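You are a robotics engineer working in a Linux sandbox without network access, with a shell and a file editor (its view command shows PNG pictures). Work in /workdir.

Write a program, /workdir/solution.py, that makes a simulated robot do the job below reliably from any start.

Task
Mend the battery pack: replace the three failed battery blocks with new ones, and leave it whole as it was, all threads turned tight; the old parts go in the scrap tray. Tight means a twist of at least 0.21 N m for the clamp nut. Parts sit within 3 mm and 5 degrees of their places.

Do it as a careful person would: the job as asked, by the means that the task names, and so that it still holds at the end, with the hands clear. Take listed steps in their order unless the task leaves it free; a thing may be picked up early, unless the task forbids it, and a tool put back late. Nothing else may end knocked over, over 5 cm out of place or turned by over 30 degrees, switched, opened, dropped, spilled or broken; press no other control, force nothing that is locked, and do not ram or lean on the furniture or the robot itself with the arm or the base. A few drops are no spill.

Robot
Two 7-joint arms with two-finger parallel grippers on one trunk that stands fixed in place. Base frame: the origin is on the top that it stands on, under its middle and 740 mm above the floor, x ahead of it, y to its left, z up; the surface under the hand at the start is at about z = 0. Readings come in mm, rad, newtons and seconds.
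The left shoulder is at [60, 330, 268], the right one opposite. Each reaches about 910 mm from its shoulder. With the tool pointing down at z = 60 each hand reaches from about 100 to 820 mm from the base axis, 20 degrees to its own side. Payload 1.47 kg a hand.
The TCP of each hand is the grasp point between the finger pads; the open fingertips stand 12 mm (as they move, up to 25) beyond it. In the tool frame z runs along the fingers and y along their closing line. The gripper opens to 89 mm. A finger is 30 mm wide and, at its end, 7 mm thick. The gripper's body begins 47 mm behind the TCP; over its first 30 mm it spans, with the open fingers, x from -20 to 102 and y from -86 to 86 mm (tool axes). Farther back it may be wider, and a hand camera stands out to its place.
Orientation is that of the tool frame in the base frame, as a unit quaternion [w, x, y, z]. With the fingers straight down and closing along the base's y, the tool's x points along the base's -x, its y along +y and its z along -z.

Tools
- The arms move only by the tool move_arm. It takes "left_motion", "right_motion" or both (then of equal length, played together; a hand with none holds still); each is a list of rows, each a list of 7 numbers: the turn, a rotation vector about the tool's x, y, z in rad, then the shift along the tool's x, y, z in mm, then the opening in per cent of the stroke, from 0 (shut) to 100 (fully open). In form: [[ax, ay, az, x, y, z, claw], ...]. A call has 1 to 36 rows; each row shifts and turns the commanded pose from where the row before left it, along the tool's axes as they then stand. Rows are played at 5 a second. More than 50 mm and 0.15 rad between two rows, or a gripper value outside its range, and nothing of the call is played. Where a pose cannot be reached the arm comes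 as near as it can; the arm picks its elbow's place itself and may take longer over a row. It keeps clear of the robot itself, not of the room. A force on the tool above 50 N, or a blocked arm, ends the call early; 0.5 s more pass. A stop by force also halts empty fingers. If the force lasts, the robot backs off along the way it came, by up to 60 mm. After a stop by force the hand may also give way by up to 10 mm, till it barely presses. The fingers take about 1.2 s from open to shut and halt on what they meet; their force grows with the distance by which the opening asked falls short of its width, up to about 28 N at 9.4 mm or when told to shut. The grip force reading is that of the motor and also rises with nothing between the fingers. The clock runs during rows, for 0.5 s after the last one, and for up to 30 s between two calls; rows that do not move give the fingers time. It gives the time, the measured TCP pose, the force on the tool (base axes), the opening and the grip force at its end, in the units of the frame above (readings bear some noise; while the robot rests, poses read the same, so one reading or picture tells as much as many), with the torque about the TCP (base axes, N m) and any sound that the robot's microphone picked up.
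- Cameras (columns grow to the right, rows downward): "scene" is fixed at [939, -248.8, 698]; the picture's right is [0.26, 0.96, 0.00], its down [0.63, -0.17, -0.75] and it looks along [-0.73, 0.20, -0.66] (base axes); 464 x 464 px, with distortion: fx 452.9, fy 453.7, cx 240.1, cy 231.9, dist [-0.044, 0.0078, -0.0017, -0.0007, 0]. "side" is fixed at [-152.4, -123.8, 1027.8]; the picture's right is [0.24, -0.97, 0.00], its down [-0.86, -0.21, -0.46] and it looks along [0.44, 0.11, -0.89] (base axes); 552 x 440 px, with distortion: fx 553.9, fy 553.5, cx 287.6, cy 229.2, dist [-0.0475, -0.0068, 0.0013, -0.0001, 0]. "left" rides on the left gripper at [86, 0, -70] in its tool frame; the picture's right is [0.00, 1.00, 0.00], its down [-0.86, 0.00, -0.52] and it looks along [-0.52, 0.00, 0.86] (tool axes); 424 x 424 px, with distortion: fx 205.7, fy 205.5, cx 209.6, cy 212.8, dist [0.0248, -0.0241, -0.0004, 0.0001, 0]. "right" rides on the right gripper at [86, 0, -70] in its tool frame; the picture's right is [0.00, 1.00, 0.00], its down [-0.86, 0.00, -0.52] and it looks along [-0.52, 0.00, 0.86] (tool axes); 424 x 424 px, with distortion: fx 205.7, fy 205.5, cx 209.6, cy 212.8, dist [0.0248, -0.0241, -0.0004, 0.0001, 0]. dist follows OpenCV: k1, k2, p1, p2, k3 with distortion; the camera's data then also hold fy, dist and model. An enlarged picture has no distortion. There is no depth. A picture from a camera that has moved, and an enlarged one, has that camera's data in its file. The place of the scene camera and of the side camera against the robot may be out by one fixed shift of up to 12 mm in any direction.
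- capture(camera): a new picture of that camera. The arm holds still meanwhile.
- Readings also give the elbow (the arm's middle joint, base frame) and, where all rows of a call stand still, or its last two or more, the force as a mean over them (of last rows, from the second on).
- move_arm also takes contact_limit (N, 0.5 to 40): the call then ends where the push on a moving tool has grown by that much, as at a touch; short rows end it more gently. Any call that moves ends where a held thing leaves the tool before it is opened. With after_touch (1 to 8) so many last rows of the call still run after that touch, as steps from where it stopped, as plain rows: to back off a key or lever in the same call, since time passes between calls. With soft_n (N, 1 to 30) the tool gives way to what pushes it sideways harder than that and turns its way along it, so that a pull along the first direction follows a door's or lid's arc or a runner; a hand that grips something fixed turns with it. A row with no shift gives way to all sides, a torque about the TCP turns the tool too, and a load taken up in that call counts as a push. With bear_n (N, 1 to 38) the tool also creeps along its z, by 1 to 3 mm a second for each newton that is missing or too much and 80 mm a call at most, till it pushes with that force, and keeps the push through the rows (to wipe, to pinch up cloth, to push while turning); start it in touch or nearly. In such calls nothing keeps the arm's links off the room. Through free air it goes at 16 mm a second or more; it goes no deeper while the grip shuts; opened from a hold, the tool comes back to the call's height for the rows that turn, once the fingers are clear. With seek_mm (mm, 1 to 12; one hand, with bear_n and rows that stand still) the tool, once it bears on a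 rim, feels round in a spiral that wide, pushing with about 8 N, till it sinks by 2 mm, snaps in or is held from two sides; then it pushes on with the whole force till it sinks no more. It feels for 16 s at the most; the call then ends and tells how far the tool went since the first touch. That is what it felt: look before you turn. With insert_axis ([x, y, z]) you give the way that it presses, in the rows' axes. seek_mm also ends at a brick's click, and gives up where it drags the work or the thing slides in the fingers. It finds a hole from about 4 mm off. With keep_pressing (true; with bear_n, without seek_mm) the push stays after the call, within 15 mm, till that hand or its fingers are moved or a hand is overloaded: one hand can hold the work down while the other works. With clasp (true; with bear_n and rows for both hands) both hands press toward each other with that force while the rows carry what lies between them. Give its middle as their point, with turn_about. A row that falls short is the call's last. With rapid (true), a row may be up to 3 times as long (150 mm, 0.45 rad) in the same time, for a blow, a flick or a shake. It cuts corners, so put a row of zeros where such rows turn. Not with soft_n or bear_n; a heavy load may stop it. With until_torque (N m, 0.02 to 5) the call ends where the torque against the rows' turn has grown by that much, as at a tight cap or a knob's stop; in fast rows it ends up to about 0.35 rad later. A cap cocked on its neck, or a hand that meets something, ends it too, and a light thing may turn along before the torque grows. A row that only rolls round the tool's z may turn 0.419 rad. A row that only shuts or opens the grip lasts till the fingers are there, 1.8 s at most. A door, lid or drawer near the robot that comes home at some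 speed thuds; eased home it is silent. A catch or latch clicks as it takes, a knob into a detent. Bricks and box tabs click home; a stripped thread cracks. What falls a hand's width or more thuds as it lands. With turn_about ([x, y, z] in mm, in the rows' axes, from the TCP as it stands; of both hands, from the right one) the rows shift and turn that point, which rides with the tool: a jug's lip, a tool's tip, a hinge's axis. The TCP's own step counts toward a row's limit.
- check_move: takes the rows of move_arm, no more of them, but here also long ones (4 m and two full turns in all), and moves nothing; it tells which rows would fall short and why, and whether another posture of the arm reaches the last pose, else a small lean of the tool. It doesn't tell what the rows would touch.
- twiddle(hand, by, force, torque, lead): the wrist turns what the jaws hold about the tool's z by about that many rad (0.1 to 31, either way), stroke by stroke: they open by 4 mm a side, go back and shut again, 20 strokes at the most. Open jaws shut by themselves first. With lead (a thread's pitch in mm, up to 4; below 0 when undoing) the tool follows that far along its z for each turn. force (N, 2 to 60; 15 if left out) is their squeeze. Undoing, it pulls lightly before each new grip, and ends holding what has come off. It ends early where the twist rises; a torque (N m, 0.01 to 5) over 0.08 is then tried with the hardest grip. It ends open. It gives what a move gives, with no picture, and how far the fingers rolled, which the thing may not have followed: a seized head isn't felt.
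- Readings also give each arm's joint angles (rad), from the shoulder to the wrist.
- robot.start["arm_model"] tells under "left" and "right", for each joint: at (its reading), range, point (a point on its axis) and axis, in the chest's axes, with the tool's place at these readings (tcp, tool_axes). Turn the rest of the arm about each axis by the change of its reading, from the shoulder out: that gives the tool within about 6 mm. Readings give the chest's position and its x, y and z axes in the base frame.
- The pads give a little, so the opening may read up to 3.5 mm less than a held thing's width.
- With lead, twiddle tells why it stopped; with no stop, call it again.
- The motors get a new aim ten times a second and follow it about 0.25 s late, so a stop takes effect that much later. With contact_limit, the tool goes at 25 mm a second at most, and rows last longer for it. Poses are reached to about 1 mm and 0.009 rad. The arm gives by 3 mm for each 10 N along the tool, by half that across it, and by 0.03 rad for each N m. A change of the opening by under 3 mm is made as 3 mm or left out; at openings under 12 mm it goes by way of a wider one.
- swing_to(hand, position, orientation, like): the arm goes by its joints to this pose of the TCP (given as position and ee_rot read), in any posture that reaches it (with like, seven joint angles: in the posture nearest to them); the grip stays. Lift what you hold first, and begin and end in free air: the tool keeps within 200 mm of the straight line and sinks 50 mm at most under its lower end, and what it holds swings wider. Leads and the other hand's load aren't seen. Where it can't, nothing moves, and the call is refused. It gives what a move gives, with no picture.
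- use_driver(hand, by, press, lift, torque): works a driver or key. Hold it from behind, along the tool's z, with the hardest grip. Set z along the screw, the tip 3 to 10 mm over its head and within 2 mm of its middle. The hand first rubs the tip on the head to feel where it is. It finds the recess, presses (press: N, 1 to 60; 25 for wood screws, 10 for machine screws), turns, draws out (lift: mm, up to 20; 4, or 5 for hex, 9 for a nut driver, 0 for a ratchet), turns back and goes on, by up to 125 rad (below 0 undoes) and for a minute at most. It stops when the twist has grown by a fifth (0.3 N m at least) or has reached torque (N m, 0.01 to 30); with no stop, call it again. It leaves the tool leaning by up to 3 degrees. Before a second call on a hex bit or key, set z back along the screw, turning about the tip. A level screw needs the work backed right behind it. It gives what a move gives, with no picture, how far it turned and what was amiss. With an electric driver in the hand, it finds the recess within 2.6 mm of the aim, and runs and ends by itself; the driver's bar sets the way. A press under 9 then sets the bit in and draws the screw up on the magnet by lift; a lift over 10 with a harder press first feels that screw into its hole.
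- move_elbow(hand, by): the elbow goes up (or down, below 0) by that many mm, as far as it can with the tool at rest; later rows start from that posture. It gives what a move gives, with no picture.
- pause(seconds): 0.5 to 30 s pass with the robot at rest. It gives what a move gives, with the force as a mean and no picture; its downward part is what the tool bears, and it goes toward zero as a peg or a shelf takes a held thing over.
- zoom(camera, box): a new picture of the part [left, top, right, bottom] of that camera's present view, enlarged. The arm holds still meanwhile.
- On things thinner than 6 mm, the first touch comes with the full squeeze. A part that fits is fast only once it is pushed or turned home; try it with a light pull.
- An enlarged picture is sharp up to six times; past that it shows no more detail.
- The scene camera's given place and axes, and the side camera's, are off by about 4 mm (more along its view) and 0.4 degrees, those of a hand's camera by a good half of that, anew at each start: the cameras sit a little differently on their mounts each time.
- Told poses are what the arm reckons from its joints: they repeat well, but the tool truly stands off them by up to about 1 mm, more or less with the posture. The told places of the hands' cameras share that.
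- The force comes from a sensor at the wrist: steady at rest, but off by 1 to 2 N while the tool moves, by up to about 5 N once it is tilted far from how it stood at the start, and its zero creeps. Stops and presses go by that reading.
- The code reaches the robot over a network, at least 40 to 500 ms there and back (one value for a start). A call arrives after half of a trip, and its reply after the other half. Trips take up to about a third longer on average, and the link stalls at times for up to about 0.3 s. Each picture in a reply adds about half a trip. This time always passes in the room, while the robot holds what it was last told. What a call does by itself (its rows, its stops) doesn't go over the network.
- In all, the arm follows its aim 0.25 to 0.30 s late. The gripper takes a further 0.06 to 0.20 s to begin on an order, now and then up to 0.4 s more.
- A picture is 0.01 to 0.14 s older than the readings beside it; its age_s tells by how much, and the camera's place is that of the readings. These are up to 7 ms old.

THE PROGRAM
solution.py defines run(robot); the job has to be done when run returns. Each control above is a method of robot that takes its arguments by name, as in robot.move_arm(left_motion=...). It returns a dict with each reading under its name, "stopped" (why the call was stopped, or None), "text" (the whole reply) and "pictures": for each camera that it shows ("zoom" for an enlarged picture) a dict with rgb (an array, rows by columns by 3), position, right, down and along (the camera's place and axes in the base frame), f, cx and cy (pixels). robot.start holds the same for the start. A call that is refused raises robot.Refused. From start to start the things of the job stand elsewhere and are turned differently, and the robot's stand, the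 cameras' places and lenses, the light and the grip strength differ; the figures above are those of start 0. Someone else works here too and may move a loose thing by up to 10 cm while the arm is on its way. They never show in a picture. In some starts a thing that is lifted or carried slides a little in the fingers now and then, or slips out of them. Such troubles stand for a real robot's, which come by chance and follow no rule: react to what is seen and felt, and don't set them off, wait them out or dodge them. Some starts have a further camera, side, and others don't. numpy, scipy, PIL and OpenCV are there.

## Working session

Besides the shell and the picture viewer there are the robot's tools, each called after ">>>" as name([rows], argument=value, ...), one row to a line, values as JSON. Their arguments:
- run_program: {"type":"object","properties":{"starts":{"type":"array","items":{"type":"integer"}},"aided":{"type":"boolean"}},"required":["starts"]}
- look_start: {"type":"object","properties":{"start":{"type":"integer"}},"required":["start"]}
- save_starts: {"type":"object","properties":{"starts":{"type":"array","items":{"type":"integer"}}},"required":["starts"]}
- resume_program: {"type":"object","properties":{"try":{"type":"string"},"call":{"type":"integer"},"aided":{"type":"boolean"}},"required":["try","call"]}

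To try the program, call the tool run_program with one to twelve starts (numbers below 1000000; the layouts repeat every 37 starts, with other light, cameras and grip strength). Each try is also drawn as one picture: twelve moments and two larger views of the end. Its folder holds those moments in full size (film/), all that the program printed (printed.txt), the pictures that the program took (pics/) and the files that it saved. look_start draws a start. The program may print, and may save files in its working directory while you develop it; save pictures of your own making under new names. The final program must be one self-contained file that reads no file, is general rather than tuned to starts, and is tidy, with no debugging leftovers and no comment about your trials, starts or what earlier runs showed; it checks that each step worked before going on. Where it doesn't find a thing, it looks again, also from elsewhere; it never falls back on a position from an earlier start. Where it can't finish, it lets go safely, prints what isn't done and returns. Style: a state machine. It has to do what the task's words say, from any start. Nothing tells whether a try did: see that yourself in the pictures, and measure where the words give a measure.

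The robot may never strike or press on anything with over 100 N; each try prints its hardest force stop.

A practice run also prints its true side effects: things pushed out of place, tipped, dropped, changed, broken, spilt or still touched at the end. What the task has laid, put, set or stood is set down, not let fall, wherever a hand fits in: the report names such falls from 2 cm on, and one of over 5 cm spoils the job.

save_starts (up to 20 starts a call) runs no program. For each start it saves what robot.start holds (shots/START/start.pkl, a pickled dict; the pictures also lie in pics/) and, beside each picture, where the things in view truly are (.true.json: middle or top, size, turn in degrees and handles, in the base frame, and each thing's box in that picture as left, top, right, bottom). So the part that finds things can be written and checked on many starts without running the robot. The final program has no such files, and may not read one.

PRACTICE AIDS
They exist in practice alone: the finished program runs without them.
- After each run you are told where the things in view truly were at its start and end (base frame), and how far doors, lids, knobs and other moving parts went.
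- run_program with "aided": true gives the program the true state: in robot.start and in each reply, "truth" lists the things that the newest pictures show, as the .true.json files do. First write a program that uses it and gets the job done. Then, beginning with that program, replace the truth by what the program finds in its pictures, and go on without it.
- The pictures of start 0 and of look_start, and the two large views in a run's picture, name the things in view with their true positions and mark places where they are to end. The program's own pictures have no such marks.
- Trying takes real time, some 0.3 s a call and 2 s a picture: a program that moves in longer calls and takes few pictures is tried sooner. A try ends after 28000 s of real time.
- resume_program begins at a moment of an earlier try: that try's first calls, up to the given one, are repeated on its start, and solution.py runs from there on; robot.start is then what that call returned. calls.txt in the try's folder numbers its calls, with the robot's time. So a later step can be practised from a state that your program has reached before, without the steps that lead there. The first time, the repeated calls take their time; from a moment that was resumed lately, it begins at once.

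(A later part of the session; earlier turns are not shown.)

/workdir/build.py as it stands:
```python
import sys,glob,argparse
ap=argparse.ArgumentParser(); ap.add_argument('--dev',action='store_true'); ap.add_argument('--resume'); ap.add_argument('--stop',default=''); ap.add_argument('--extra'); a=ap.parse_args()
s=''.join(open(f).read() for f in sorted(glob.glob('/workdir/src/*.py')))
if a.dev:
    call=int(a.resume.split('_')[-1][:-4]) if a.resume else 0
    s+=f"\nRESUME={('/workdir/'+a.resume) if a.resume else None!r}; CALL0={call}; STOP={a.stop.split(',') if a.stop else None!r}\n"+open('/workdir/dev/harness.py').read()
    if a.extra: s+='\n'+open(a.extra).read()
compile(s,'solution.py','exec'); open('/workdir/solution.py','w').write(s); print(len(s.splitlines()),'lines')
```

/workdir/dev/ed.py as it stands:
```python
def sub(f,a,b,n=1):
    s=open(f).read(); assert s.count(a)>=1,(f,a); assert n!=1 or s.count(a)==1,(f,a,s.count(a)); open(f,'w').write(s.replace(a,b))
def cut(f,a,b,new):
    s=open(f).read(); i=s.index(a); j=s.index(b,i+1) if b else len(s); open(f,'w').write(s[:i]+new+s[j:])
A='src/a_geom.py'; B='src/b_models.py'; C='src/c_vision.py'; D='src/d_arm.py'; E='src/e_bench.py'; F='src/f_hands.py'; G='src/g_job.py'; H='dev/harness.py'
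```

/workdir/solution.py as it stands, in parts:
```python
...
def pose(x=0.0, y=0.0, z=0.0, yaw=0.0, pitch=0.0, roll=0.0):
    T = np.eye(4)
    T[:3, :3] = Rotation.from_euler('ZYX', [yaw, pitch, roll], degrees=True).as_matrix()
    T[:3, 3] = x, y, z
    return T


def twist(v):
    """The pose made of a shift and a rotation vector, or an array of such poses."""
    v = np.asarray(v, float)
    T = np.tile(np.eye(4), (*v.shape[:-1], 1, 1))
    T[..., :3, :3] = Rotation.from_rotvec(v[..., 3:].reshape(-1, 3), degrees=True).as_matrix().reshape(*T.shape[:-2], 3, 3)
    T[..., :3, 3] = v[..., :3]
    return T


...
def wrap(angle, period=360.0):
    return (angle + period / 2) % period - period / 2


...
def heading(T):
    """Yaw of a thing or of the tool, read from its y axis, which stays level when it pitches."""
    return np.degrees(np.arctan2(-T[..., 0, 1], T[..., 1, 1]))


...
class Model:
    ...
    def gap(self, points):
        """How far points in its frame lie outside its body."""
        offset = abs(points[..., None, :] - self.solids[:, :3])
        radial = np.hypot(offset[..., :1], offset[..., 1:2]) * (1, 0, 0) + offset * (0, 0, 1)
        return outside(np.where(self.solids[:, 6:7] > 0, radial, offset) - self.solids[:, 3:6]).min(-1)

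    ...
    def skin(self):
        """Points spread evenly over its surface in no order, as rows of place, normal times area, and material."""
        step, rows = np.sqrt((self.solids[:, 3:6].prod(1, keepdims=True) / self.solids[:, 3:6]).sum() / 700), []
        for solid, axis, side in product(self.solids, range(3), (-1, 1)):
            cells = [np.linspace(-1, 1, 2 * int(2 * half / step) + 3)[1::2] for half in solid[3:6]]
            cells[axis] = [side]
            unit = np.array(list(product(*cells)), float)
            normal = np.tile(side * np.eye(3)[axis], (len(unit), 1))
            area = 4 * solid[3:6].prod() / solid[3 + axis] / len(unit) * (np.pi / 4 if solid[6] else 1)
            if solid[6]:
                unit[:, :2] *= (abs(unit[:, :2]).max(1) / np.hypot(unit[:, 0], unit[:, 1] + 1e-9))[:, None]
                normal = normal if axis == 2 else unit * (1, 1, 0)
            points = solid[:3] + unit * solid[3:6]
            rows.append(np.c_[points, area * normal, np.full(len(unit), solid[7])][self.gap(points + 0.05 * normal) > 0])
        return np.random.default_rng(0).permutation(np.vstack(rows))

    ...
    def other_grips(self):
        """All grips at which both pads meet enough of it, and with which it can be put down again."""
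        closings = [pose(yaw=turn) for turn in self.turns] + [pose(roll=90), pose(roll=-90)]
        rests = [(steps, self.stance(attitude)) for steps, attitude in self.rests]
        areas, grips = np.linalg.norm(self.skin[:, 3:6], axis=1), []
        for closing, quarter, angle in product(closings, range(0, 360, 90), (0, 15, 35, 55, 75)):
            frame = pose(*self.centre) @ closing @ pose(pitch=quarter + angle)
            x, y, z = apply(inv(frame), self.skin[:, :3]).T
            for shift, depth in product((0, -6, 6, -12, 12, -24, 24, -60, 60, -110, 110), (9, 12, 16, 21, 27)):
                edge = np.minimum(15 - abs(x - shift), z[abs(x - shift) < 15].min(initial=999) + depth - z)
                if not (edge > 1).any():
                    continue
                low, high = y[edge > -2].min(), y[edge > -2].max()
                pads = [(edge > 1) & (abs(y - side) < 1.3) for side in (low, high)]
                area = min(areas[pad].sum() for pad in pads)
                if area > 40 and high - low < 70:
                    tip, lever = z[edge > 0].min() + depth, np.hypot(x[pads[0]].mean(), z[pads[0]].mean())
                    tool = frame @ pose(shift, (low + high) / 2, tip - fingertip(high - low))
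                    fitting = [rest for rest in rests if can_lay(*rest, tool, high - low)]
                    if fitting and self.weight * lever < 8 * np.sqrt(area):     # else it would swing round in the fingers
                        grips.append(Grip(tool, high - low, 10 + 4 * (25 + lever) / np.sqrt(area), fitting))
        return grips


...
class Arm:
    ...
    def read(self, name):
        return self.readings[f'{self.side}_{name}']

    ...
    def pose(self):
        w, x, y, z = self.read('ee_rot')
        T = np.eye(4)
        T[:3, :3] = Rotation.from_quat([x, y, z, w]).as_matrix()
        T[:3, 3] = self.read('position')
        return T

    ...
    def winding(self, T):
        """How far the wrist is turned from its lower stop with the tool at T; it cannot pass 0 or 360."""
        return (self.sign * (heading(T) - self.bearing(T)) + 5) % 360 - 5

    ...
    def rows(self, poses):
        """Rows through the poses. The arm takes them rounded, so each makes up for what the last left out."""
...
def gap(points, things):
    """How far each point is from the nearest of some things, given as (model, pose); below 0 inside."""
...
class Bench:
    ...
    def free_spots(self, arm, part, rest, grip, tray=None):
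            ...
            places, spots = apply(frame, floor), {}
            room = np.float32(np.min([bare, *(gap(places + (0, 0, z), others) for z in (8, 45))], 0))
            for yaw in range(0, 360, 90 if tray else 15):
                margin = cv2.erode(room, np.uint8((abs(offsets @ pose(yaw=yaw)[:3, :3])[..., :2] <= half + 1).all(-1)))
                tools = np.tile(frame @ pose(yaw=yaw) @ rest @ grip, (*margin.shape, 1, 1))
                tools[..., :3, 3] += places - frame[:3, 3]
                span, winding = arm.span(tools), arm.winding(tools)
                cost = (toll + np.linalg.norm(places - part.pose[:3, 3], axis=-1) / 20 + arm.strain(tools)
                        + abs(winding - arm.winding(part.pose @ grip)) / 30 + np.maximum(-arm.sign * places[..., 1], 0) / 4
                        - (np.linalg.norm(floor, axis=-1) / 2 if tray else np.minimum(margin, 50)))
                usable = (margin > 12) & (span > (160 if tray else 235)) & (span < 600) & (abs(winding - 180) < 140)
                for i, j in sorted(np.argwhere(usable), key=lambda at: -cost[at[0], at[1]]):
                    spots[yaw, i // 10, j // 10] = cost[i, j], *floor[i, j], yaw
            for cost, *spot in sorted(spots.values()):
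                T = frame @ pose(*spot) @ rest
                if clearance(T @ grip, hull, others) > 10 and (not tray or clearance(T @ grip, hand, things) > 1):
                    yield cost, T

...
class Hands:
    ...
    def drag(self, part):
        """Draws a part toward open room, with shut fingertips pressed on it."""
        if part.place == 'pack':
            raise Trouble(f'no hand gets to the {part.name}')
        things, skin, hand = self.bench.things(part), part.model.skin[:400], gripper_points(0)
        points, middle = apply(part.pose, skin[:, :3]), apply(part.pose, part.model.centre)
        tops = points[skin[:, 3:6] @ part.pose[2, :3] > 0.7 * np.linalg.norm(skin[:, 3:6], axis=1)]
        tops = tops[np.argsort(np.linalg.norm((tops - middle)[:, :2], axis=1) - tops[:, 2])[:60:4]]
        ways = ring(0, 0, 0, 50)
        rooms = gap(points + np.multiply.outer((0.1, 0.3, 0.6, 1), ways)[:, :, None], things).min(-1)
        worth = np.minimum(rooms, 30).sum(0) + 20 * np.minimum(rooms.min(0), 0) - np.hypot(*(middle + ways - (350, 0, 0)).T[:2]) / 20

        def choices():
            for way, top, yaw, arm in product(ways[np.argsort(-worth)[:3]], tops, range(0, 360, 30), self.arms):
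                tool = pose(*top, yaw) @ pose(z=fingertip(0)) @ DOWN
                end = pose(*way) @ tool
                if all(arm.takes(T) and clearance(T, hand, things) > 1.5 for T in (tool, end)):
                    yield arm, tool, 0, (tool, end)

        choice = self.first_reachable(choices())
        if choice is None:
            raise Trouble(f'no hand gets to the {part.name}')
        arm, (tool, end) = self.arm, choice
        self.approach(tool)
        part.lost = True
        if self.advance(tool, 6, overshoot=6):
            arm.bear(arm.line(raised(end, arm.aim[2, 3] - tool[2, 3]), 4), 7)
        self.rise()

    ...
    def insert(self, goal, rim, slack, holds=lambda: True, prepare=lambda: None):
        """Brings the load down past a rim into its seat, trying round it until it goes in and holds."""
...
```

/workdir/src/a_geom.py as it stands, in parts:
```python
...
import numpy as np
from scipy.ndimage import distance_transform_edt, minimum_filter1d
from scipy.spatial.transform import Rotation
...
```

```bash
cd /workdir && cat src/g_job.py
```

```text
# ---------------------------------------------------------------- the job

class State(Enum):
    SURVEY = auto()
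    CALIBRATE = auto()
    READ_BLOCKS = auto()
    MAKE_ROOM = auto()
    UNDO_NUT = auto()
    LIFT_BAR = auto()
    SCRAP_BLOCK = auto()
    FIT_BLOCK = auto()
    FIT_BAR = auto()
    PRESS_BAR = auto()
    START_NUT = auto()
    TIGHTEN_NUT = auto()
    PUT_ASIDE = auto()
    SEARCH = auto()
    CLEAR_AWAY = auto()
    RECOVER = auto()
    FINISH = auto()


class Job(Hands):
    """The state machine. Each state is a method of the same name; what comes next follows from where the parts are."""

    STATES, SETBACKS = 200, 25      # at the most
    VIEWPOINTS = ((240, 200, 36), (430, 330, 200), (400, 150, 120), (300, 480, 290))   # x, y to the own side, winding

    def __init__(self, robot):
        pack, self.tray = Part('pack', PACK, np.eye(4)), Part('scrap tray', TRAY)
        self.nuts = [Part('clamp nut', NUT, pose(0, y, NUT_SEAT)) for y in (-STUD, STUD)]
        self.clamp = Part('clamp bar', CLAMP_BAR, CLAMP_SEAT)
        self.bus_bars = [Part('red bus bar', RED_BAR, RED_SEAT), Part('black bus bar', BLACK_BAR, BLACK_SEAT)]
        self.blocks = [Part('block', NEW_BLOCK, pose(0, y, FLOOR)) for y in SLOTS]
        self.spares = [Part('new block', NEW_BLOCK) for _ in range(3)]
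        self.failed, self.setbacks = [], 0
        self.parts = [pack, self.tray, *self.blocks, *self.spares, self.clamp, *self.bus_bars, *self.nuts]
        super().__init__(robot, pack, self.parts)

    def steps(self):
        """The steps of the job that are still to come, in their order, each with what it works on."""
        if any(part.pose is None for part in self.parts):
            yield State.SURVEY, self.pack
        yield from ((State.CALIBRATE, arm) for arm in self.arms if arm.pack is None)
        if not self.failed:
            yield State.READ_BLOCKS, self.pack
        if any(nut.arm is None for nut in self.nuts):
            yield State.MAKE_ROOM, self.pack
        spares = [block for block in self.spares if block.place != 'pack']
        if spares:
            yield from ((State.UNDO_NUT, nut) for nut in self.nuts if nut.place == 'pack')
            yield from ((State.LIFT_BAR, bar) for bar in (self.clamp, *self.bus_bars) if bar.place == 'pack')
        yield from ((State.SCRAP_BLOCK, block) for block in self.failed if block.place != 'tray')
        yield from ((State.FIT_BLOCK, block) for block in spares)
        yield from ((State.FIT_BAR, bar) for bar in (*self.bus_bars, self.clamp) if bar.place != 'pack')
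        yield from ((State.PRESS_BAR, bar) for bar in self.bus_bars if bar.place == 'pack' and not bar.fast)
        yield from ((State.START_NUT, nut) for nut in self.nuts if nut.place != 'pack')
        yield from ((State.TIGHTEN_NUT, nut) for nut in self.nuts if not nut.fast)

    def heed_pops(self):
        """Once a bus bar is heard to come off its pins, neither counts as fast."""
        for arm in self.arms:
            for bar in self.bus_bars if arm.popped else ():
                bar.fast = False
            arm.popped = False

    def next_state(self):
        """A full hand, a lost part and one that lies in the way come before the next step."""
        self.heed_pops()
        state, subject = next(self.steps(), (State.FINISH, None))
        if self.arm.load is not None:
            return State.PUT_ASIDE, self.arm.load
        for part in self.parts:
            if part.lost and state is not State.SURVEY:
                return State.SEARCH, part
        for part in self.parts:
            if part.place == 'astray' and part is not subject:
                return State.SCRAP_BLOCK if part in self.failed else State.CLEAR_AWAY, part
        return state, subject

    def run(self, refused):
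        state, subject = self.next_state()
        for _ in range(self.STATES):
            if state is State.FINISH or self.setbacks > self.SETBACKS:
                break
            try:
                getattr(self, state.name.lower())(subject)
                state, subject = self.next_state()
            except (Trouble, refused) as trouble:
                print(f'{state.name}: {trouble}')
                self.setbacks += 1
                state, subject = State.RECOVER, trouble
        self.finish(refused)

    # -- looking

    def overview(self, x, y, winding):
        views = []
        for self.arm in self.arms:
            if self.arm.load is None:
                self.arm.opening = Arm.STROKE
                self.travel(self.arm.upright(x, self.arm.sign * y, 380, winding))
                views.append(self.look(None))
        return views

    def find(self, views, parts, place, centre, half):
        """Places parts of one kind where the views show such a thing standing that is not yet known."""
        model, missing = parts[0].model, [part for part in parts if part.pose is None]
        hits = detect(views, model, centre, half, 2.5 if model.width else 4.0, len(parts) + 6) if missing else ()
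        for score, T in hits:
            if missing and score > 0.55 and gap(apply(T, model.skin[:400, :3]), self.bench.things()).min() > -4:
                part = missing.pop(0)
                part.place, part.pose, part.lost = place, T, False
        return not missing

    def survey(self, _):
        """Looks over the table with both hands, from more and more sides, until every part is found."""
        views = self.overview(*self.VIEWPOINTS[0])
        for viewpoint in self.VIEWPOINTS[1:]:
            views += self.overview(*viewpoint)
            if self.pack.pose is None and self.find(views, [self.pack], 'pack', (350, 0), (220, 330)):
                for part in self.bench.contents(self.pack):
                    part.pose, part.lost = self.pack.pose @ part.home, False
            if self.pack.pose is not None and all([self.find(views, [self.tray], 'tray', (340, 0), (320, 630)),
                                                   self.find(views, self.spares, 'table', (340, 0), (320, 630))]):
                return self.bench.chart(views, self.pack.pose)
        raise Trouble('not everything is to be seen')

    def calibrate(self, arm):
        """Finds the pack as an arm reckons it, from fine marks seen with the wrist all round.

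        Before the work has begun, that also gives the error in the mount of the arm's camera.
        """
        self.use(arm)
        arm.opening, gauge = Arm.STROKE, gauge_model(*(bar.place == 'pack' for bar in self.bus_bars))
        if not self.failed:
            arm.mount, T = np.eye(4), self.pack.pose
            self.travel(arm.upright(*T[:2, 3], 290, 40))
            views = [arm.look(apply(T, patch(0, 0, PIN_TOP, 120, 360)))]
            T = detect(views, PACK, T[:2, 3], (24, 24), 3)[0][1]
            T, arm.mount, _ = fit(views, gauge, T, (5, 5, 0.01, 0.01, 0.01, 2), (6, 3, 1.5), MOUNT)
            self.bench.shift(self.pack, levelled(T, 0))
        T, views = self.pack.pose, []
        for k, (winding, height) in enumerate(product((40, 130, 220, 310), (190, 140))):
            end = 100 if (k + 1) // 2 % 2 else -100
            self.approach(arm.upright(*apply(T, (0, end, height)), winding))
            views.append(self.look(apply(T, patch(0, 1.1 * end, PIN_TOP, 96, 84))))
        T, mount, quality = fit(views, gauge, T, (5, 5, 0.01, 0.15, 0.15, 2), (8, 5, 3, 1.5, 1), MOUNT)
        if quality < 0.6:
            self.pack.lost = True
            raise Trouble(f'the pack is not seen well by the {arm.side} camera')
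        if not self.failed:
            arm.mount = arm.mount @ mount
        arm.pack = levelled(T @ pose(z=PIN_TOP), 0)
        self.use(arm)

    def read_blocks(self, _):
        """Tells the failed blocks by their orange labels, which show between the bars."""
        arm, views = self.arm, []
        poses = np.array([block.pose for block in self.blocks])
        for winding in (310, 220, 130, 40):
            self.travel(arm.upright(*arm.pack[:2, 3], 260, winding))
            views.append(self.look(apply(arm.pack, PACK.corners)))
            orange, green = (np.divide(*weigh(views, model.skin[model.skin[:, 6] > 2], poses, False))
                             for model in (FAILED_BLOCK, NEW_BLOCK))
            if (orange > green).sum() == len(self.spares) and abs(orange - green).min() > 0.25:
                self.failed = [block for block, failed in zip(self.blocks, orange > green) if failed]
                for block, spare in zip(self.failed, self.spares):
                    block.name, block.model, spare.home = 'failed block', FAILED_BLOCK, block.home
                return
        raise Trouble('the failed blocks cannot be told')

    def search(self, part):
        """Looks for a part round where it was, then over the whole table, and at last closely from all sides."""
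        holder, before = part in (self.pack, self.tray), self.pack.pose
        if part.place == 'pack' and not holder:
            self.search(self.pack)
            part.lost = alike(before, self.pack.pose, 2, 1)
            if not part.lost:
                return
        aboard = self.bench.contents(part)
        model = joined([(other.model, inv(part.pose) @ other.pose) for other in aboard]) if holder else part.model
        centre, turn = apply(part.pose, model.centre)[:2], 13 * self.setbacks
        for other in aboard:
            other.lost = True
        for arm in self.arms if part is self.pack else ():
            arm.pack = None

        def seen_at(centre, half):
            if not views:
                return None
            places = np.vstack([grid(centre, half, 6, z).reshape(-1, 3) for z in range(6, 125, 10)])
            T = locate(views, model, places, holder)
            match, gain = likeness(views, model, T)
            return T if match > (0.4 if holder else 0.58) and gain > 0.15 else None

        def look_round(centre, *viewpoint):
            self.use(self.arm if self.arm.load else self.nearest(pose(*centre)))
            self.arm.opening = 0 if self.arm.load else Arm.STROKE
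            return self.orbit(centre, *viewpoint, turn)

        views = look_round(centre, 300, 0, None)
        T = seen_at(centre, (250, 250))
        for viewpoint in self.VIEWPOINTS:
            if T is None:
                views += self.overview(*viewpoint)
                T = seen_at((330, 0), (330, 600))
        if T is not None:
            centre = apply(T, model.centre)[:2]
            self.check_others(views, (model, T))
            views = look_round(centre, 210, 50, apply(T, model.centre + (model.corners - model.centre) * 1.4))
            T = seen_at(centre, (model.half.max() + 20,) * 2)
        if T is None:
            raise Trouble(f'the {part.name} is nowhere to be seen')
        if holder and abs(wrap(heading(T) - heading(part.pose))) > 90:
            T = T @ pose(yaw=180)
        fitted, _, quality = fit(views, model, T, STANDING if holder else LYING)
        T = fitted if quality > GOOD_FIT and tilt(T) < 45 else T
        for other in aboard:
            other.lost = False
        if holder:
            self.bench.shift(part, levelled(T, 0))
        else:
            self.settle(part, T)

    def check_others(self, views, found):
        """Counts loose parts as lost that the views do not show where they were."""
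        for part in self.parts:
            if part.place in ('table', 'astray') and not part.lost:
                seen = weigh(views, part.model.skin, part.pose[None])[1][0] * 300 ** 2 > part.model.half[:2].prod()
                hidden = gap(apply(part.pose, part.model.corners), [found]).min() < 20
                part.lost = seen and not hidden and likeness(views, part.model, part.pose)[0] < 0.22

    def in_tray(self, part):
        body = apply(inv(self.tray.pose) @ part.pose, part.model.skin[:, :3])
        return (abs(body[:, :2]) < TRAY.half[:2]).all() and body[:, 2].min() < 12

    def settle(self, part, T):
        """Takes note of where a part was found."""
        part.pose, seat = part.model.settled(T), self.pack.pose @ part.home
        in_tray = self.in_tray(part)
        if part in self.nuts:
            seat[2, 3] = np.clip(T[2, 3], NUT_SEAT, NUT_START)
        if (part.place == 'pack' or part in self.failed) and tilt(T) < 5 and alike(T, seat, 3, 360):
            part.place, part.pose = 'pack', seat
        elif in_tray and part in self.failed and not part.fell:
            part.place = 'tray'
        elif tilt(T) < 8 and T[2, 3] < 3.5 and not in_tray and gap(T[None, :3, 3], [(PACK, self.pack.pose)])[0] > 0:
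            part.place, part.pose = 'table', levelled(T, 0)
        else:
            part.place = 'astray'

    # -- taking apart

    def make_room(self, _):
        """Chooses an arm and a spot on the table for each part that has to come off, the long ones first."""
        for part in (self.clamp, *self.bus_bars, *self.nuts):
            arms = [self.nearest(part.pose)] if part.model is NUT else self.arms
            choices = [(*best, arm) for arm, grip in product(arms, part.model.usual_grips[:2])
                       if arm.takes(part.pose @ grip.pose) or part.model is NUT
                       for best in islice(self.bench.free_spots(arm, part, np.eye(4), grip.pose), 1)]
            if not choices:
                raise Trouble(f'there is no room for the {part.name}')
            _, part.spot, part.arm = min(choices, key=lambda choice: choice[0])

    @staticmethod
    def righting(part):
        """Prices a grip by how near it brings a part to standing, and an arm by whether it knows the part's seat."""
        return lambda arm, grip: 120 * grip.rests[0][0] + 15 * (part.arm not in (None, arm))

    def undo_nut(self, nut):
        arm = nut.arm
        nut.fast = False
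        if not self.reach_for(nut, [arm], lambda _, grip: 1000 * grip.cost):
            return
        for _ in range(16):
            self.regrip(nut, -1)
            self.turn(nut, -arm.room(-1))
            if nut.pose[2, 3] > NUT_START - THREAD and not self.on_thread():
                break
        else:
            raise Trouble('the clamp nut does not come off')
        arm.load, arm.held, nut.place = nut, inv(arm.grip.pose), 'hand'
        nut.pose = arm.pose @ arm.held
        self.rise()

    def lift_bar(self, bar):
        arm = bar.arm
        if self.reach_for(bar, [arm], lambda _, grip: 1000 * grip.cost):
            self.squeeze(bar)
            arm.hold(bar, bar.pose)
            arm.play(arm.line(raised(arm.aim, 16), 4))
            self.rise()

    def clear_away(self, part):
        self.pick(part, self.arms, self.righting(part))

    def put_aside(self, part):
        """Lays the load on the table, as near to standing as the grip allows, where it can be taken again."""
        arm = self.arm

        def promising(steps, spot):
            ways = self.bench.grasps(part, spot, [arm], self.righting(part))
            return steps % 1 or any(grip.cost == 0 or grip.rests[0][0] < steps for _, grip, _ in islice(ways, 1))

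        def spots():
            for choosy, (steps, rest) in product((True, False), arm.grip.rests):
                free = (spot for _, spot in self.bench.free_spots(arm, part, rest, inv(arm.held)))
                yield from (spot for spot in islice(free, 40) if not choosy or promising(steps, spot))

        spot = self.bring_over(spots())
        part.spot = None
        self.set_down(spot, 'table')

    def scrap_block(self, block):
        """Sets a block down in the tray. One that fell into it is set down anew, unless no hand gets to it."""
        if block.tries > 2 and self.in_tray(block):
            block.place = 'tray'
            return
        arm = self.nearest(self.tray.pose)
        if not self.pick(block, self.arms, lambda other, _: 300 * (other is not arm)) or self.arm is not arm:
            return
        for _ in range(3):
            before = self.tray.pose
            spot = self.bring_over(spot for _, rest in arm.grip.rests
                                   for _, spot in self.bench.free_spots(arm, block, rest, inv(arm.held), self.tray))
            if not self.sight(self.tray):
                self.search(self.tray)
            if alike(before, self.tray.pose, 6, 3):
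                return self.set_down(spot, 'tray')
        raise Trouble('the scrap tray does not stay put')

    # -- putting together

    def fetch(self, part):
        """Takes a part up; tells whether it is held so that it can go into its seat."""
        def suits(arm, grip):
            seat = arm.pack @ part.home
            return grip.cost == 0 and (arm is part.arm if part.model is NUT else arm.takes(seat @ grip.pose))

        def rank(arm, grip):
            return self.righting(part)(arm, grip) + 40 * (not suits(arm, grip))

        return self.pick(part, self.arms, rank) and suits(self.arm, self.arm.grip)

    def fit_block(self, block):
        if self.fetch(block):
            seat = self.arm.pack @ block.home
            self.insert(seat, POCKET, 4, prepare=self.see_load)
            self.let_go('pack', seat)
            self.rise()
            if not self.sight(block, strict=True):
                raise Trouble('the new block does not stand right in the pack')

    def fit_bar(self, bar):
        if self.fetch(bar):
            seat = self.arm.pack @ bar.home
            rim = (STUD_TOP if bar is self.clamp else PIN_TOP) - seat[2, 3]
            self.feel_load(seat, rim)
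            self.insert(seat, rim, 4, lambda: bar is self.clamp or self.snaps())
            self.let_go('pack', seat)
            self.rise()
            bar.fast = bar is not self.clamp or self.touch(bar) < 3
            self.rise()
            if not bar.fast:
                bar.place, bar.lost = 'astray', True
                raise Trouble('the clamp bar does not lie flat')

    def press_bar(self, bar):
        """Presses a bus bar home again; if it stays high, it is looked for as one that lies astray."""
        self.use(bar.arm)
        self.touch(bar)
        self.snaps()
        self.rise()
        bar.fast = self.touch(bar) < 1.5
        self.rise()
        if not bar.fast:
            bar.place, bar.lost = 'astray', True
            raise Trouble(f'the {bar.name} is not home')

    def start_nut(self, nut):
        """Sets a nut on its stud and runs it down; the first one not so far that it would tip the clamp bar."""
        def caught():
            nonlocal turned
            turned = arm.spin(raised(arm.aim, -0.5), (arm.pose @ arm.held)[:2, 3], arm.room(1), THREAD)[0]
            return self.on_thread()

        if not self.fetch(nut):
            return
        arm, turned = self.arm, 0
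        stud = (arm.pack @ nut.home)[:2, 3]
        goal = arm.upright(*stud, 0, 180 + arm.sign * Arm.WRIST) @ arm.held
        self.insert(pose(*stud, NUT_START, heading(goal)), 0, SLIDE, caught)
        self.let_go('pack', pose(*stud, NUT_START - THREAD * turned / 360))
        while (angle := 360 * (nut.pose[2, 3] - NUT_SEAT - 0.3) / THREAD) > 30:
            self.regrip(nut, 1)
            if self.turn(nut, min(angle, arm.room(1)), until_torque=SNUG):
                break
        if all(other.place == 'pack' for other in self.nuts):
            self.wring(nut, SNUG)
        arm.set_fingers(NUT.width + 12)
        self.rise()

    def tighten_nut(self, nut):
        """Turns a nut well past the twist asked, or past enough of it if the fingers slip before."""
        if self.reach_for(nut, [nut.arm], lambda _, grip: 1000 * grip.cost):
            nut.fast = self.wring(nut, TIGHT) > ENOUGH
            self.arm.set_fingers(NUT.width + 12)
            self.rise()
            if not nut.fast:
                raise Trouble('the clamp nut does not get tight')

    # -- setbacks and the end

    def recover(self, trouble):
        """Frees the working hand. Unless a part merely slipped out, the pack may have been pushed."""
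        arm = self.arm
        arm.opening = arm.width + 3.5 if arm.load is None and arm.width > 6 and arm.opening == 0 else arm.opening
        arm.set_fingers(arm.opening)
        self.rise()
        if not isinstance(trouble, Slip) and arm.pack is not None and alike(arm.pose, arm.pack, 300, 360):
            self.arms[0].pack = self.arms[1].pack = None
        if isinstance(trouble, Blocked) or arm.contorted:
            self.unwind()

    def abandon(self):
        """Lowers the load until it meets something, and lets go."""
        self.arm.feel(raised(self.arm.aim, -self.arm.aim[2, 3]), 4)
        self.let_go('astray')

    def finish(self, refused):
        left = [f"{state.name.lower().replace('_', ' ')} ({part.name})" for state, part in self.steps()]
        for step in (lambda: self.arm.load and self.put_aside(self.arm.load), lambda: self.arm.load and self.abandon(),
                     lambda: self.recover(None), lambda: [self.park(arm) for arm in self.arms]):
            try:
                step()
            except (Trouble, refused) as trouble:
                print(f'FINISH: {trouble}')
        print('Not done: ' + ', '.join(left) if left else 'The pack is mended.')


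def run(robot):
    Job(robot).run(robot.Refused)
```

```bash
cd /workdir && cat dev/harness.py dev/drop.py dev/sum.sh dev/odd.sh dev/post.py; ls runs | tail -30; ls dev
```

```text
# ======== dev harness (not part of the final program)
import pickle, os, sys, time, traceback
np.set_printoptions(precision=2, suppress=True, linewidth=220)
LOG = open('log.txt', 'w')
def log(*a): print(*a, file=LOG, flush=True)
gauge_model = cache(gauge_model); GAUGE = gauge_model(True, True); GAUGE0 = gauge_model(False, False); GAUGE1 = gauge_model(True, False); GAUGE2 = gauge_model(False, True)
MODELS = {k: v for k, v in globals().items() if isinstance(v, Model)}
def mname(m): return next((k for k, v in MODELS.items() if v is m), 'JOINED')
TRUE_NAME = {'NEW_BLOCK': 'battery block', 'FAILED_BLOCK': 'failed battery block', 'RED_BAR': 'red bus bar', 'BLACK_BAR': 'black bus bar',
             'CLAMP_BAR': 'clamp bar', 'NUT': 'clamp nut', 'TRAY': 'scrap tray', 'GAUGE': 'clamp bar'}
class D: calls = CALL0; truth = None; pic = 0; clock = 0.0; job = None; last = {}; t0 = time.process_time()
def yawp(T): return np.r_[T[:3, 3], heading(T)]
def who(k):
    names = []
    f = sys._getframe(k)
    while f is not None and len(names) < 2:
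        if not f.f_code.co_name.startswith('<') and f.f_code.co_name not in ('g', 'w'): names.append(f.f_code.co_name)
        f = f.f_back
    return '/'.join(names[::-1])
class Proxy:
    def __init__(s, r): s.r = r; s.start = r.start; s.Refused = r.Refused
    def __getattr__(s, name):
        f = getattr(s.r, name)
        def call(**kw):
            D.calls += 1
            cpu = time.process_time() - D.t0
            if cpu > 2.5: log(f'   CPU {cpu:.1f}')
            try: r = f(**kw)
            except Exception as e: log('REFUSED', name, e); raise
            finally: D.t0 = time.process_time()
            if r.get('truth') is not None and name in ('capture', 'zoom'): D.truth = r['truth']
            if name == 'move_arm':
                h = 'left' if 'left_motion' in kw else 'right'; rows = np.array(kw[h + '_motion']); D.clock = r['clock']; D.last = r
                ex = [l.replace('the force on the tool changed by as much as was asked; the commanded pose now lies on the row\'s line, as far along as the tool got', 'touch')[:170] for l in r['text'].split('\n') if not l.startswith(('left_', 'right_', 'chest', 'clock', 'stops so')) and 'joints allow' not in l]
                q = r[h + '_ee_rot']; R = Rotation.from_quat([*q[1:], q[0]]).as_matrix(); o = {k: v for k, v in kw.items() if 'motion' not in k}
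                log(f"{D.calls} {r['clock']:.1f} {h[0]} {who(3)} n{len(rows)} {list(o.values()) or ''} p{r[h+'_position']} y{np.degrees(np.arctan2(-R[0,1],R[1,1])):.1f} j{np.degrees(r[h+'_joint angles'][6]):.0f}",
                    f"F{np.round(r.get(h+'_mean force', r[h+'_ft_force']),1)} T{r[h+'_ft_torque'][2]} w{r[h+'_width']}", *ex)
            elif name in ('move_elbow', 'swing_to'):
                h = kw['hand']; log(f"{D.calls} {r['clock']:.1f} {h[0]} POSTURE {name} {who(3)} p{r[h+'_position']} j{np.degrees(r[h+'_joint angles']).round()} e{r[h+'_elbow']}")
            elif name == 'check_move' and 'fall short' in r['text']: log(D.calls, 'check', r['text'][:200])
            return r
        return call
def true_of(model, T):
    n = TRUE_NAME.get(mname(model))
    c = apply(T, (0, 0, 80) if model is GAUGE else model.centre)
    ts = [t for t in D.truth or [] if t['name'] == n and 'centre' in t]
    if not ts: return ''
    t = min(ts, key=lambda t: np.linalg.norm(np.array(t['centre']) - c))
    e = c - t['centre']; yw = t['yaw'] + (90 if 'block' in n or model is GAUGE or model is TRAY else 0)
    return f"err{e} dyaw{0 if model is NUT else wrap(heading(T) - yw, 360 if model is NEW_BLOCK else 180):.1f} tilt{t.get('tilt')}"
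_View = View.__init__
def view_init(s, picture, mount=np.eye(4), cover=()):
    _View(s, picture, mount, cover); D.pic += 1; s.n = D.pic
    p = {k: v for k, v in picture.items() if k != 'rgb'}; p['png'] = cv2.imencode('.png', picture['rgb'])[1]
    os.makedirs('v', exist_ok=True)
    a = D.job.arm if D.job else None
    s.saved = dict(pic=p, mount=mount, cover=list(cover), truth=D.truth, tool=a and a.pose, width=a and a.width, side=a and a.side)
    pickle.dump(s.saved, open(f'v/{D.pic:03d}.pkl', 'wb'))
View.__init__ = view_init
_expect = View.expect
def expect(s, things, table):
    s.saved.update(things=[(mname(m), T) for m, T in things], table=table); pickle.dump(s.saved, open(f'v/{s.n:03d}.pkl', 'wb'))
    return _expect(s, things, table)
View.expect = expect
FITS = []
def keep(**k): FITS.append(k); pickle.dump(FITS, open('fits.pkl', 'wb'))
_fit = fit
def fit(views, model, T, spread, *a, **k):
    r = _fit(views, model, T, spread, *a, **k)
    log(f"   FIT {who(2)} v{views[0].n} {mname(model)} q{r[2]:.2f} d{untwist(inv(T) @ r[0])}", true_of(model, r[0]), f"mount{untwist(r[1])}" if 'GAUGE' in mname(model) else '', f"at{yawp(r[0] @ pose(z=PIN_TOP))}" if 'GAUGE' in mname(model) else '')
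    keep(who=who(2), views=[v.n for v in views], model=mname(model), prior=T, spread=spread, args=a, result=r[0], q=r[2])
    return r
_detect = detect
def detect(views, model, *a, **k):
    r = _detect(views, model, *a, **k)
    log(f"   DETECT v{views[0].n} {mname(model)}", [(round(float(s), 2), *np.round(yawp(T)[[0, 1, 3]]).astype(int).tolist()) for s, T in r[:5]])
    return r
_likeness = likeness
def likeness(views, model, T):
    r = _likeness(views, model, T)
    log(f"   LIKE {who(2)} v{[v.n for v in views]} {mname(model)} at{apply(T, model.centre)} tilt{tilt(T):.0f} match{r[0]:.2f} gain{r[1]:.2f}", true_of(model, T))
    keep(who=who(2), views=[v.n for v in views], model=mname(model), result=T, q=r[0])
    return r
def after(cls, name, note):
    f = getattr(cls, name)
    def w(*a, **k):
        r = f(*a, **k); log('   ' + name.upper(), note(r, *a)); return r
    setattr(cls, name, w)
after(Job, 'settle', lambda r, s, part, T: f'{part.name} {part.place} {yawp(part.pose)} tilt {tilt(T):.0f} {true_of(part.model, T)}')
after(Hands, 'see_load', lambda r, s: f'{untwist(s.arm.held @ s.arm.grip.pose)}')
after(Hands, 'feel_load', lambda r, s, *a: f'{untwist(s.arm.held @ s.arm.grip.pose)}')
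after(Bench, 'chart', lambda r, s, *a: f'top {s.top.ravel()} leaflet {[yawp(T) for m, T in s.fixtures[5:]]}')
after(Job, 'make_room', lambda r, s, *a: [(p.name, p.arm.side, np.round(yawp(p.spot)).tolist()) for p in s.parts if p.spot is not None])
after(Hands, 'bring_over', lambda r, s, *a: f'{yawp(r)} tilt {tilt(r):.0f}')
after(Hands, 'touch', lambda r, *a: f'{r:.1f}')
_close_in = Hands.close_in
def close_in(s, part):
    g = s.arm.grip; T = part.pose @ g.pose
    log(f"   GRIP {s.arm.side} {part.name} {part.place} cost{g.cost:.0f} width{g.width:.1f} open{s.arm.opening} steps{g.rests[0][0]} tool{yawp(T)} lean{180 - tilt(T):.0f} wind{s.arm.winding(T):.0f}")
    return _close_in(s, part)
Hands.close_in = close_in
CLASSES = (Job, Arm, Part, Bench, View, Grip)
class P(pickle.Pickler):
    def persistent_id(s, o):
        if isinstance(o, Proxy): return 'robot'
        if isinstance(o, Model): return mname(o)
        if isinstance(o, type) and o in CLASSES: return o.__name__
class U(pickle.Unpickler):
    def persistent_load(s, k): return D.robot if k == 'robot' else globals()[k]
def wrap_state(name):
    f = getattr(Job, name)
    def g(s, subject):
        if sys._getframe(1).f_code.co_name == 'run':
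            log(f"=== {name} {getattr(subject, 'name', getattr(subject, 'side', ''))} call {D.calls} t {D.clock:.0f}")
            P(open(f'state_{D.calls}.pkl', 'wb')).dump(s)
            if STOP and name in STOP: raise KeyboardInterrupt
        try: return f(s, subject)
        except Trouble as e: log('!!! TROUBLE', name, e); raise
    setattr(Job, name, g)
for st in State:
    if st.name not in ('FINISH', 'DONE'): wrap_state(st.name.lower())
def run(robot):
    D.robot = Proxy(robot); D.truth = robot.start.get('truth')
    D.job = job = U(open(RESUME, 'rb')).load() if RESUME else Job(D.robot)
    for arm in job.arms:
        for k, v in dict(barred=[], popped=False).items(): arm.__dict__.setdefault(k, v)
        if not hasattr(arm, 'joints'):
            first = U(open(os.path.dirname(RESUME).replace('034_start12', '025_start12') + '/state_0.pkl', 'rb')).load().arms[arm.side == 'right']
            arm.joints, arm.first_pose = first.readings['arm_model'][arm.side], first.pose
    if RESUME and len(job.bench.fixtures) == 4:
        job.bench.fixtures[3:3] = [(WALL, pose(350, side * (max(side * edge, 540) + 120 + WALL.half[1]))) for side, edge in zip((-1, 1), job.bench.top[:, 1])]
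    try:
        if 'experiment' in globals(): experiment(job)
        else: job.run(robot.Refused)
    except KeyboardInterrupt: print('stopped')
    except Exception: log(traceback.format_exc()); print(traceback.format_exc()[-600:])
    print(f'clock {D.clock:.0f} calls {D.calls}')
# dev only: lets go of the load at random on the way, to practise the recoveries
DROP_P, DROP_MAX = 0.45, 9
_travel = Hands.travel
def travel(s, target):
    arm = s.arm
    if not hasattr(D, 'rng'): D.rng = np.random.default_rng(int(abs(D.robot.start['left_position'][0]) * 10) + CALL0); D.drops = 0
    if arm.load is not None and arm.grip.cost == 0 and D.drops < DROP_MAX and np.linalg.norm((arm.aim - target)[:2, 3]) > 60 and D.rng.random() < DROP_P:
        D.drops += 1
        path = s.bench.route(arm, target); k = int(D.rng.integers(max(len(path) - 1, 1)))
        if k > 30: arm.play(path[:k - 3]); path = path[k - 3:]; k = 3
        path = (path + [path[-1]] * 4)[:k + 4]
        rows = arm.rows(path)
        for r in rows[max(k - 1, 0):]: r[6] = 60
        arm.readings = arm.robot.move_arm(**{arm.side + '_motion': rows}); arm.aim, arm.landings = arm.pose, 0
        part = arm.unload('astray'); part.lost = part.fell = True
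        arm.set_fingers(0)
        raise Slip(f'INJECTED drop of the {part.name} at {path[k][:3, 3]}')
    return _travel(s, target)
Hands.travel = travel
#!/bin/bash
# compact digest of a run's log
for r in "$@"; do echo "#### $r"; awk '
/^===/{printf "\n%s %s %s [%s t%s]", $2, $3=="call"?"":$3, ($4=="call"||$3=="call")?"":$4, $(NF-2), $NF; next}
/TROUBLE|Traceback|Error|REFUSED/{printf "\n   %s", substr($0,1,150); next}
/GAUGE/ && !/d\[.*mount.*xx/{for(i=1;i<=NF;i++) if($i~/^q0|^q1/) q=$i; if(match($0,/at\[.*\]/)) printf " %s %s", q, substr($0,RSTART,RLENGTH); next}
/SETTLE|TOUCH/{s=$0; gsub(/ +/," ",s); printf " %s", substr(s,1,110); next}
/_LOAD/{s=$0; gsub(/[\[\]]/," ",s); split(s,a," +"); printf " z%s", a[5]; next}
/GRIP/ && !/cost0 /{s=$0; gsub(/ +/," ",s); printf " {%s}", s; next}
/insert\/advance/{printf " I"; next}
/drag\//{printf " DRAG"; next}
/heard/{match($0,/heard: [a-z]+/); printf " <%s>", substr($0,RSTART+7,RLENGTH-7)}
/wring\/turn|turn\/spin n1 /{for(i=1;i<=NF;i++) if($i~/^T-?0/) printf " %d", 100*substr($i,2)}
/ check /{printf " chk"}
END{print ""}' runs/$r/log.txt; done
#!/bin/bash
# only the unusual lines of a digest
for r in "$@"; do dev/sum.sh $r | awk '/^####|TROUBLE|Error|Traceback|REFUSED|search|clear_away|press_bar|GRIP|DRAG| I .*I .*I |chk chk|<thud|<crack/' | sed 's/ \[\([0-9]*\) t[0-9]*\]/ @\1/; s/tool\[[^]]*\]//; s/z-\?[0-9.]* //g' | cut -c1-${W:-190} | uniq | head -${N:-40}; done
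import sys,glob,re,pickle,numpy as np
np.set_printoptions(precision=0,suppress=True,linewidth=200)
class Any:
    def __init__(s,*a,**k): pass
    def __new__(c,*a,**k): return object.__new__(c)
class U(pickle.Unpickler):
    def persistent_load(s,k): return type(k,(Any,),{}) if k in('Job','Arm','Part','Bench','View','Grip') else k
    def find_class(s,m,n):
        try: return super().find_class(m,n)
        except Exception: return Any
for r in sys.argv[1:]:
    print(r)
    fs=sorted(glob.glob(f'runs/{r}/state_*.pkl'),key=lambda f:int(re.findall(r'(\d+)\.pkl',f)[0]))
    for f in fs[:45]:
        j=U(open(f,'rb')).load(); rd=max((a.readings for a in j.arms),key=lambda r:r['clock'])
        print(f.split('_')[-1][:-4].rjust(4),*[f"{s[0]} p{np.array(rd[s+'_position'])} j{np.degrees(rd[s+'_joint angles'])} e{np.array(rd[s+'_elbow'])} |" for s in('left','right')])
031_start47
032_start12
033_start12
034_start12
035_start12
036_start12
037_start76
037_start84
037_start91
037_start93
038_start80
038_start81
038_start82
038_start83
038_start85
038_start87
038_start88
038_start89
039_start111
039_start112
039_start113
039_start114
039_start115
039_start116
039_start123
039_start124
039_start127
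039_start129
039_start80
039_start81
base.py
c1.py
c2.py
col.py
drop.py
e1.py
e10.py
e11.py
e2.py
e3.py
e4.py
e5.py
e6.py
e7.py
e8.py
e9.py
ed.py
fv.py
harness.py
lab.py
loc.py
meas.py
odd.sh
post.py
rect.py
st.py
sum.sh
t1.py
t2.py
t3.py
t4.py
t5.py
t6.py
t7.py
t8.py
t9.py
truthscene.py
viz.py
x1.py
x10.py
x11.py
x12.py
x2.py
x3.py
x4.py
x5.py
x6.py
x7.py
x8.py
x9.py
```

```bash
cd /workdir && cp -r src old/src_v2e && python - <<'E'
import sys; sys.path.insert(0,'dev')
from ed import *
sub(G,"""        if holder and abs(wrap(heading(T) - heading(part.pose))) > 90:
            T = T @ pose(yaw=180)
""","""        if (holder or model.period == 180) and T[:3, 0] @ part.pose[:3, 0] < 0:
            T = T @ pose(yaw=180)
""")
E
python build.py && awk 'length>120{print FILENAME": "FNR": "length}' src/*.py; python -m pyflakes solution.py 2>&1 | head; python -m pycodestyle --max-line-length=120 solution.py 2>&1 | head
```

```text
1955 lines
src/a_geom.py: 28: 123
src/b_models.py: 118: 121
src/b_models.py: 163: 122
src/e_bench.py: 160: 123
src/f_hands.py: 234: 133
python3.13: No module named pyflakes
python3.13: No module named pycodestyle
```

```bash
cd /workdir && python - <<'E'
import sys; sys.path.insert(0,'dev')
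from ed import *
sub(A,"""    T[..., :3, :3] = Rotation.from_rotvec(v[..., 3:].reshape(-1, 3), degrees=True).as_matrix().reshape(*T.shape[:-2], 3, 3)
""","""    turns = Rotation.from_rotvec(v[..., 3:].reshape(-1, 3), degrees=True)
    T[..., :3, :3] = turns.as_matrix().reshape(*T.shape[:-2], 3, 3)
""")
sub(B,"""            rows.append(np.c_[points, area * normal, np.full(len(unit), solid[7])][self.gap(points + 0.05 * normal) > 0])
""","""            exposed = self.gap(points + 0.05 * normal) > 0
            rows.append(np.c_[points, area * normal, np.full(len(unit), solid[7])][exposed])
""")
sub(B,"""                    if fitting and self.weight * lever < 8 * np.sqrt(area):     # else it would swing round in the fingers
""","""                    if fitting and self.weight * lever < 8 * np.sqrt(area):     # else it swings round in the fingers
""")
sub(E,"""                        + abs(winding - arm.winding(part.pose @ grip)) / 30 + np.maximum(-arm.sign * places[..., 1], 0) / 4
""","""                        + abs(winding - arm.winding(part.pose @ grip)) / 30
                        + np.maximum(-arm.sign * places[..., 1], 0) / 4
""")
sub(F,"""        worth = np.minimum(rooms, 30).sum(0) + 20 * np.minimum(rooms.min(0), 0) - np.hypot(*(middle + ways - (350, 0, 0)).T[:2]) / 20
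""","""        remote = np.linalg.norm((middle + ways)[:, :2] - (350, 0), axis=1)
        worth = np.minimum(rooms, 30).sum(0) + 20 * np.minimum(rooms.min(0), 0) - remote / 20
""")
E
python build.py && awk 'length>120{print FILENAME": "FNR": "length}' src/*.py
cat > dev/unused.py <<'E'
import ast,re,collections
s=open('/workdir/solution.py').read(); t=ast.parse(s)
uses=collections.Counter()
for n in ast.walk(t):
    if isinstance(n,ast.Name) and isinstance(n.ctx,ast.Load): uses[n.id]+=1
    if isinstance(n,ast.Attribute) and isinstance(n.ctx,ast.Load): uses[n.attr]+=1
defs=set()
for n in ast.walk(t):
    if isinstance(n,(ast.FunctionDef,ast.ClassDef)): defs.add(n.name)
    if isinstance(n,ast.Name) and isinstance(n.ctx,ast.Store): defs.add(n.id)
    if isinstance(n,ast.Attribute) and isinstance(n.ctx,ast.Store): defs.add(n.attr)
    if isinstance(n,ast.alias): defs.add(n.asname or n.name)
print(sorted(d for d in defs if not uses[d]))
for f in ast.walk(t):
    if isinstance(f,ast.FunctionDef):
        loads={n.id for n in ast.walk(f) if isinstance(n,ast.Name) and isinstance(n.ctx,ast.Load)}
        st={n.id for n in ast.walk(f) if isinstance(n,ast.Name) and isinstance(n.ctx,ast.Store)}|{a.arg for a in f.args.args}
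        u=st-loads-{'_','self'}
        if u: print(f.name,u)
E
python dev/unused.py; python build.py --dev --extra dev/drop.py
```

```text
1959 lines
['_', 'calibrate', 'clear_away', 'fit_bar', 'fit_block', 'lift_bar', 'make_room', 'minimum_filter1d', 'press_bar', 'read_blocks', 'scrap_block', 'start_nut', 'survey', 'tighten_nut', 'undo_nut']
caught {'turned'}
2119 lines
```

```bash
cd /workdir && sed -i 's/import distance_transform_edt, minimum_filter1d/import distance_transform_edt/' src/a_geom.py && sed -i 's/^DROP_P, DROP_MAX = .*/DROP_P, DROP_MAX = 0.15, 3/' dev/drop.py && python build.py --dev --extra dev/drop.py
```

```text
2119 lines
```

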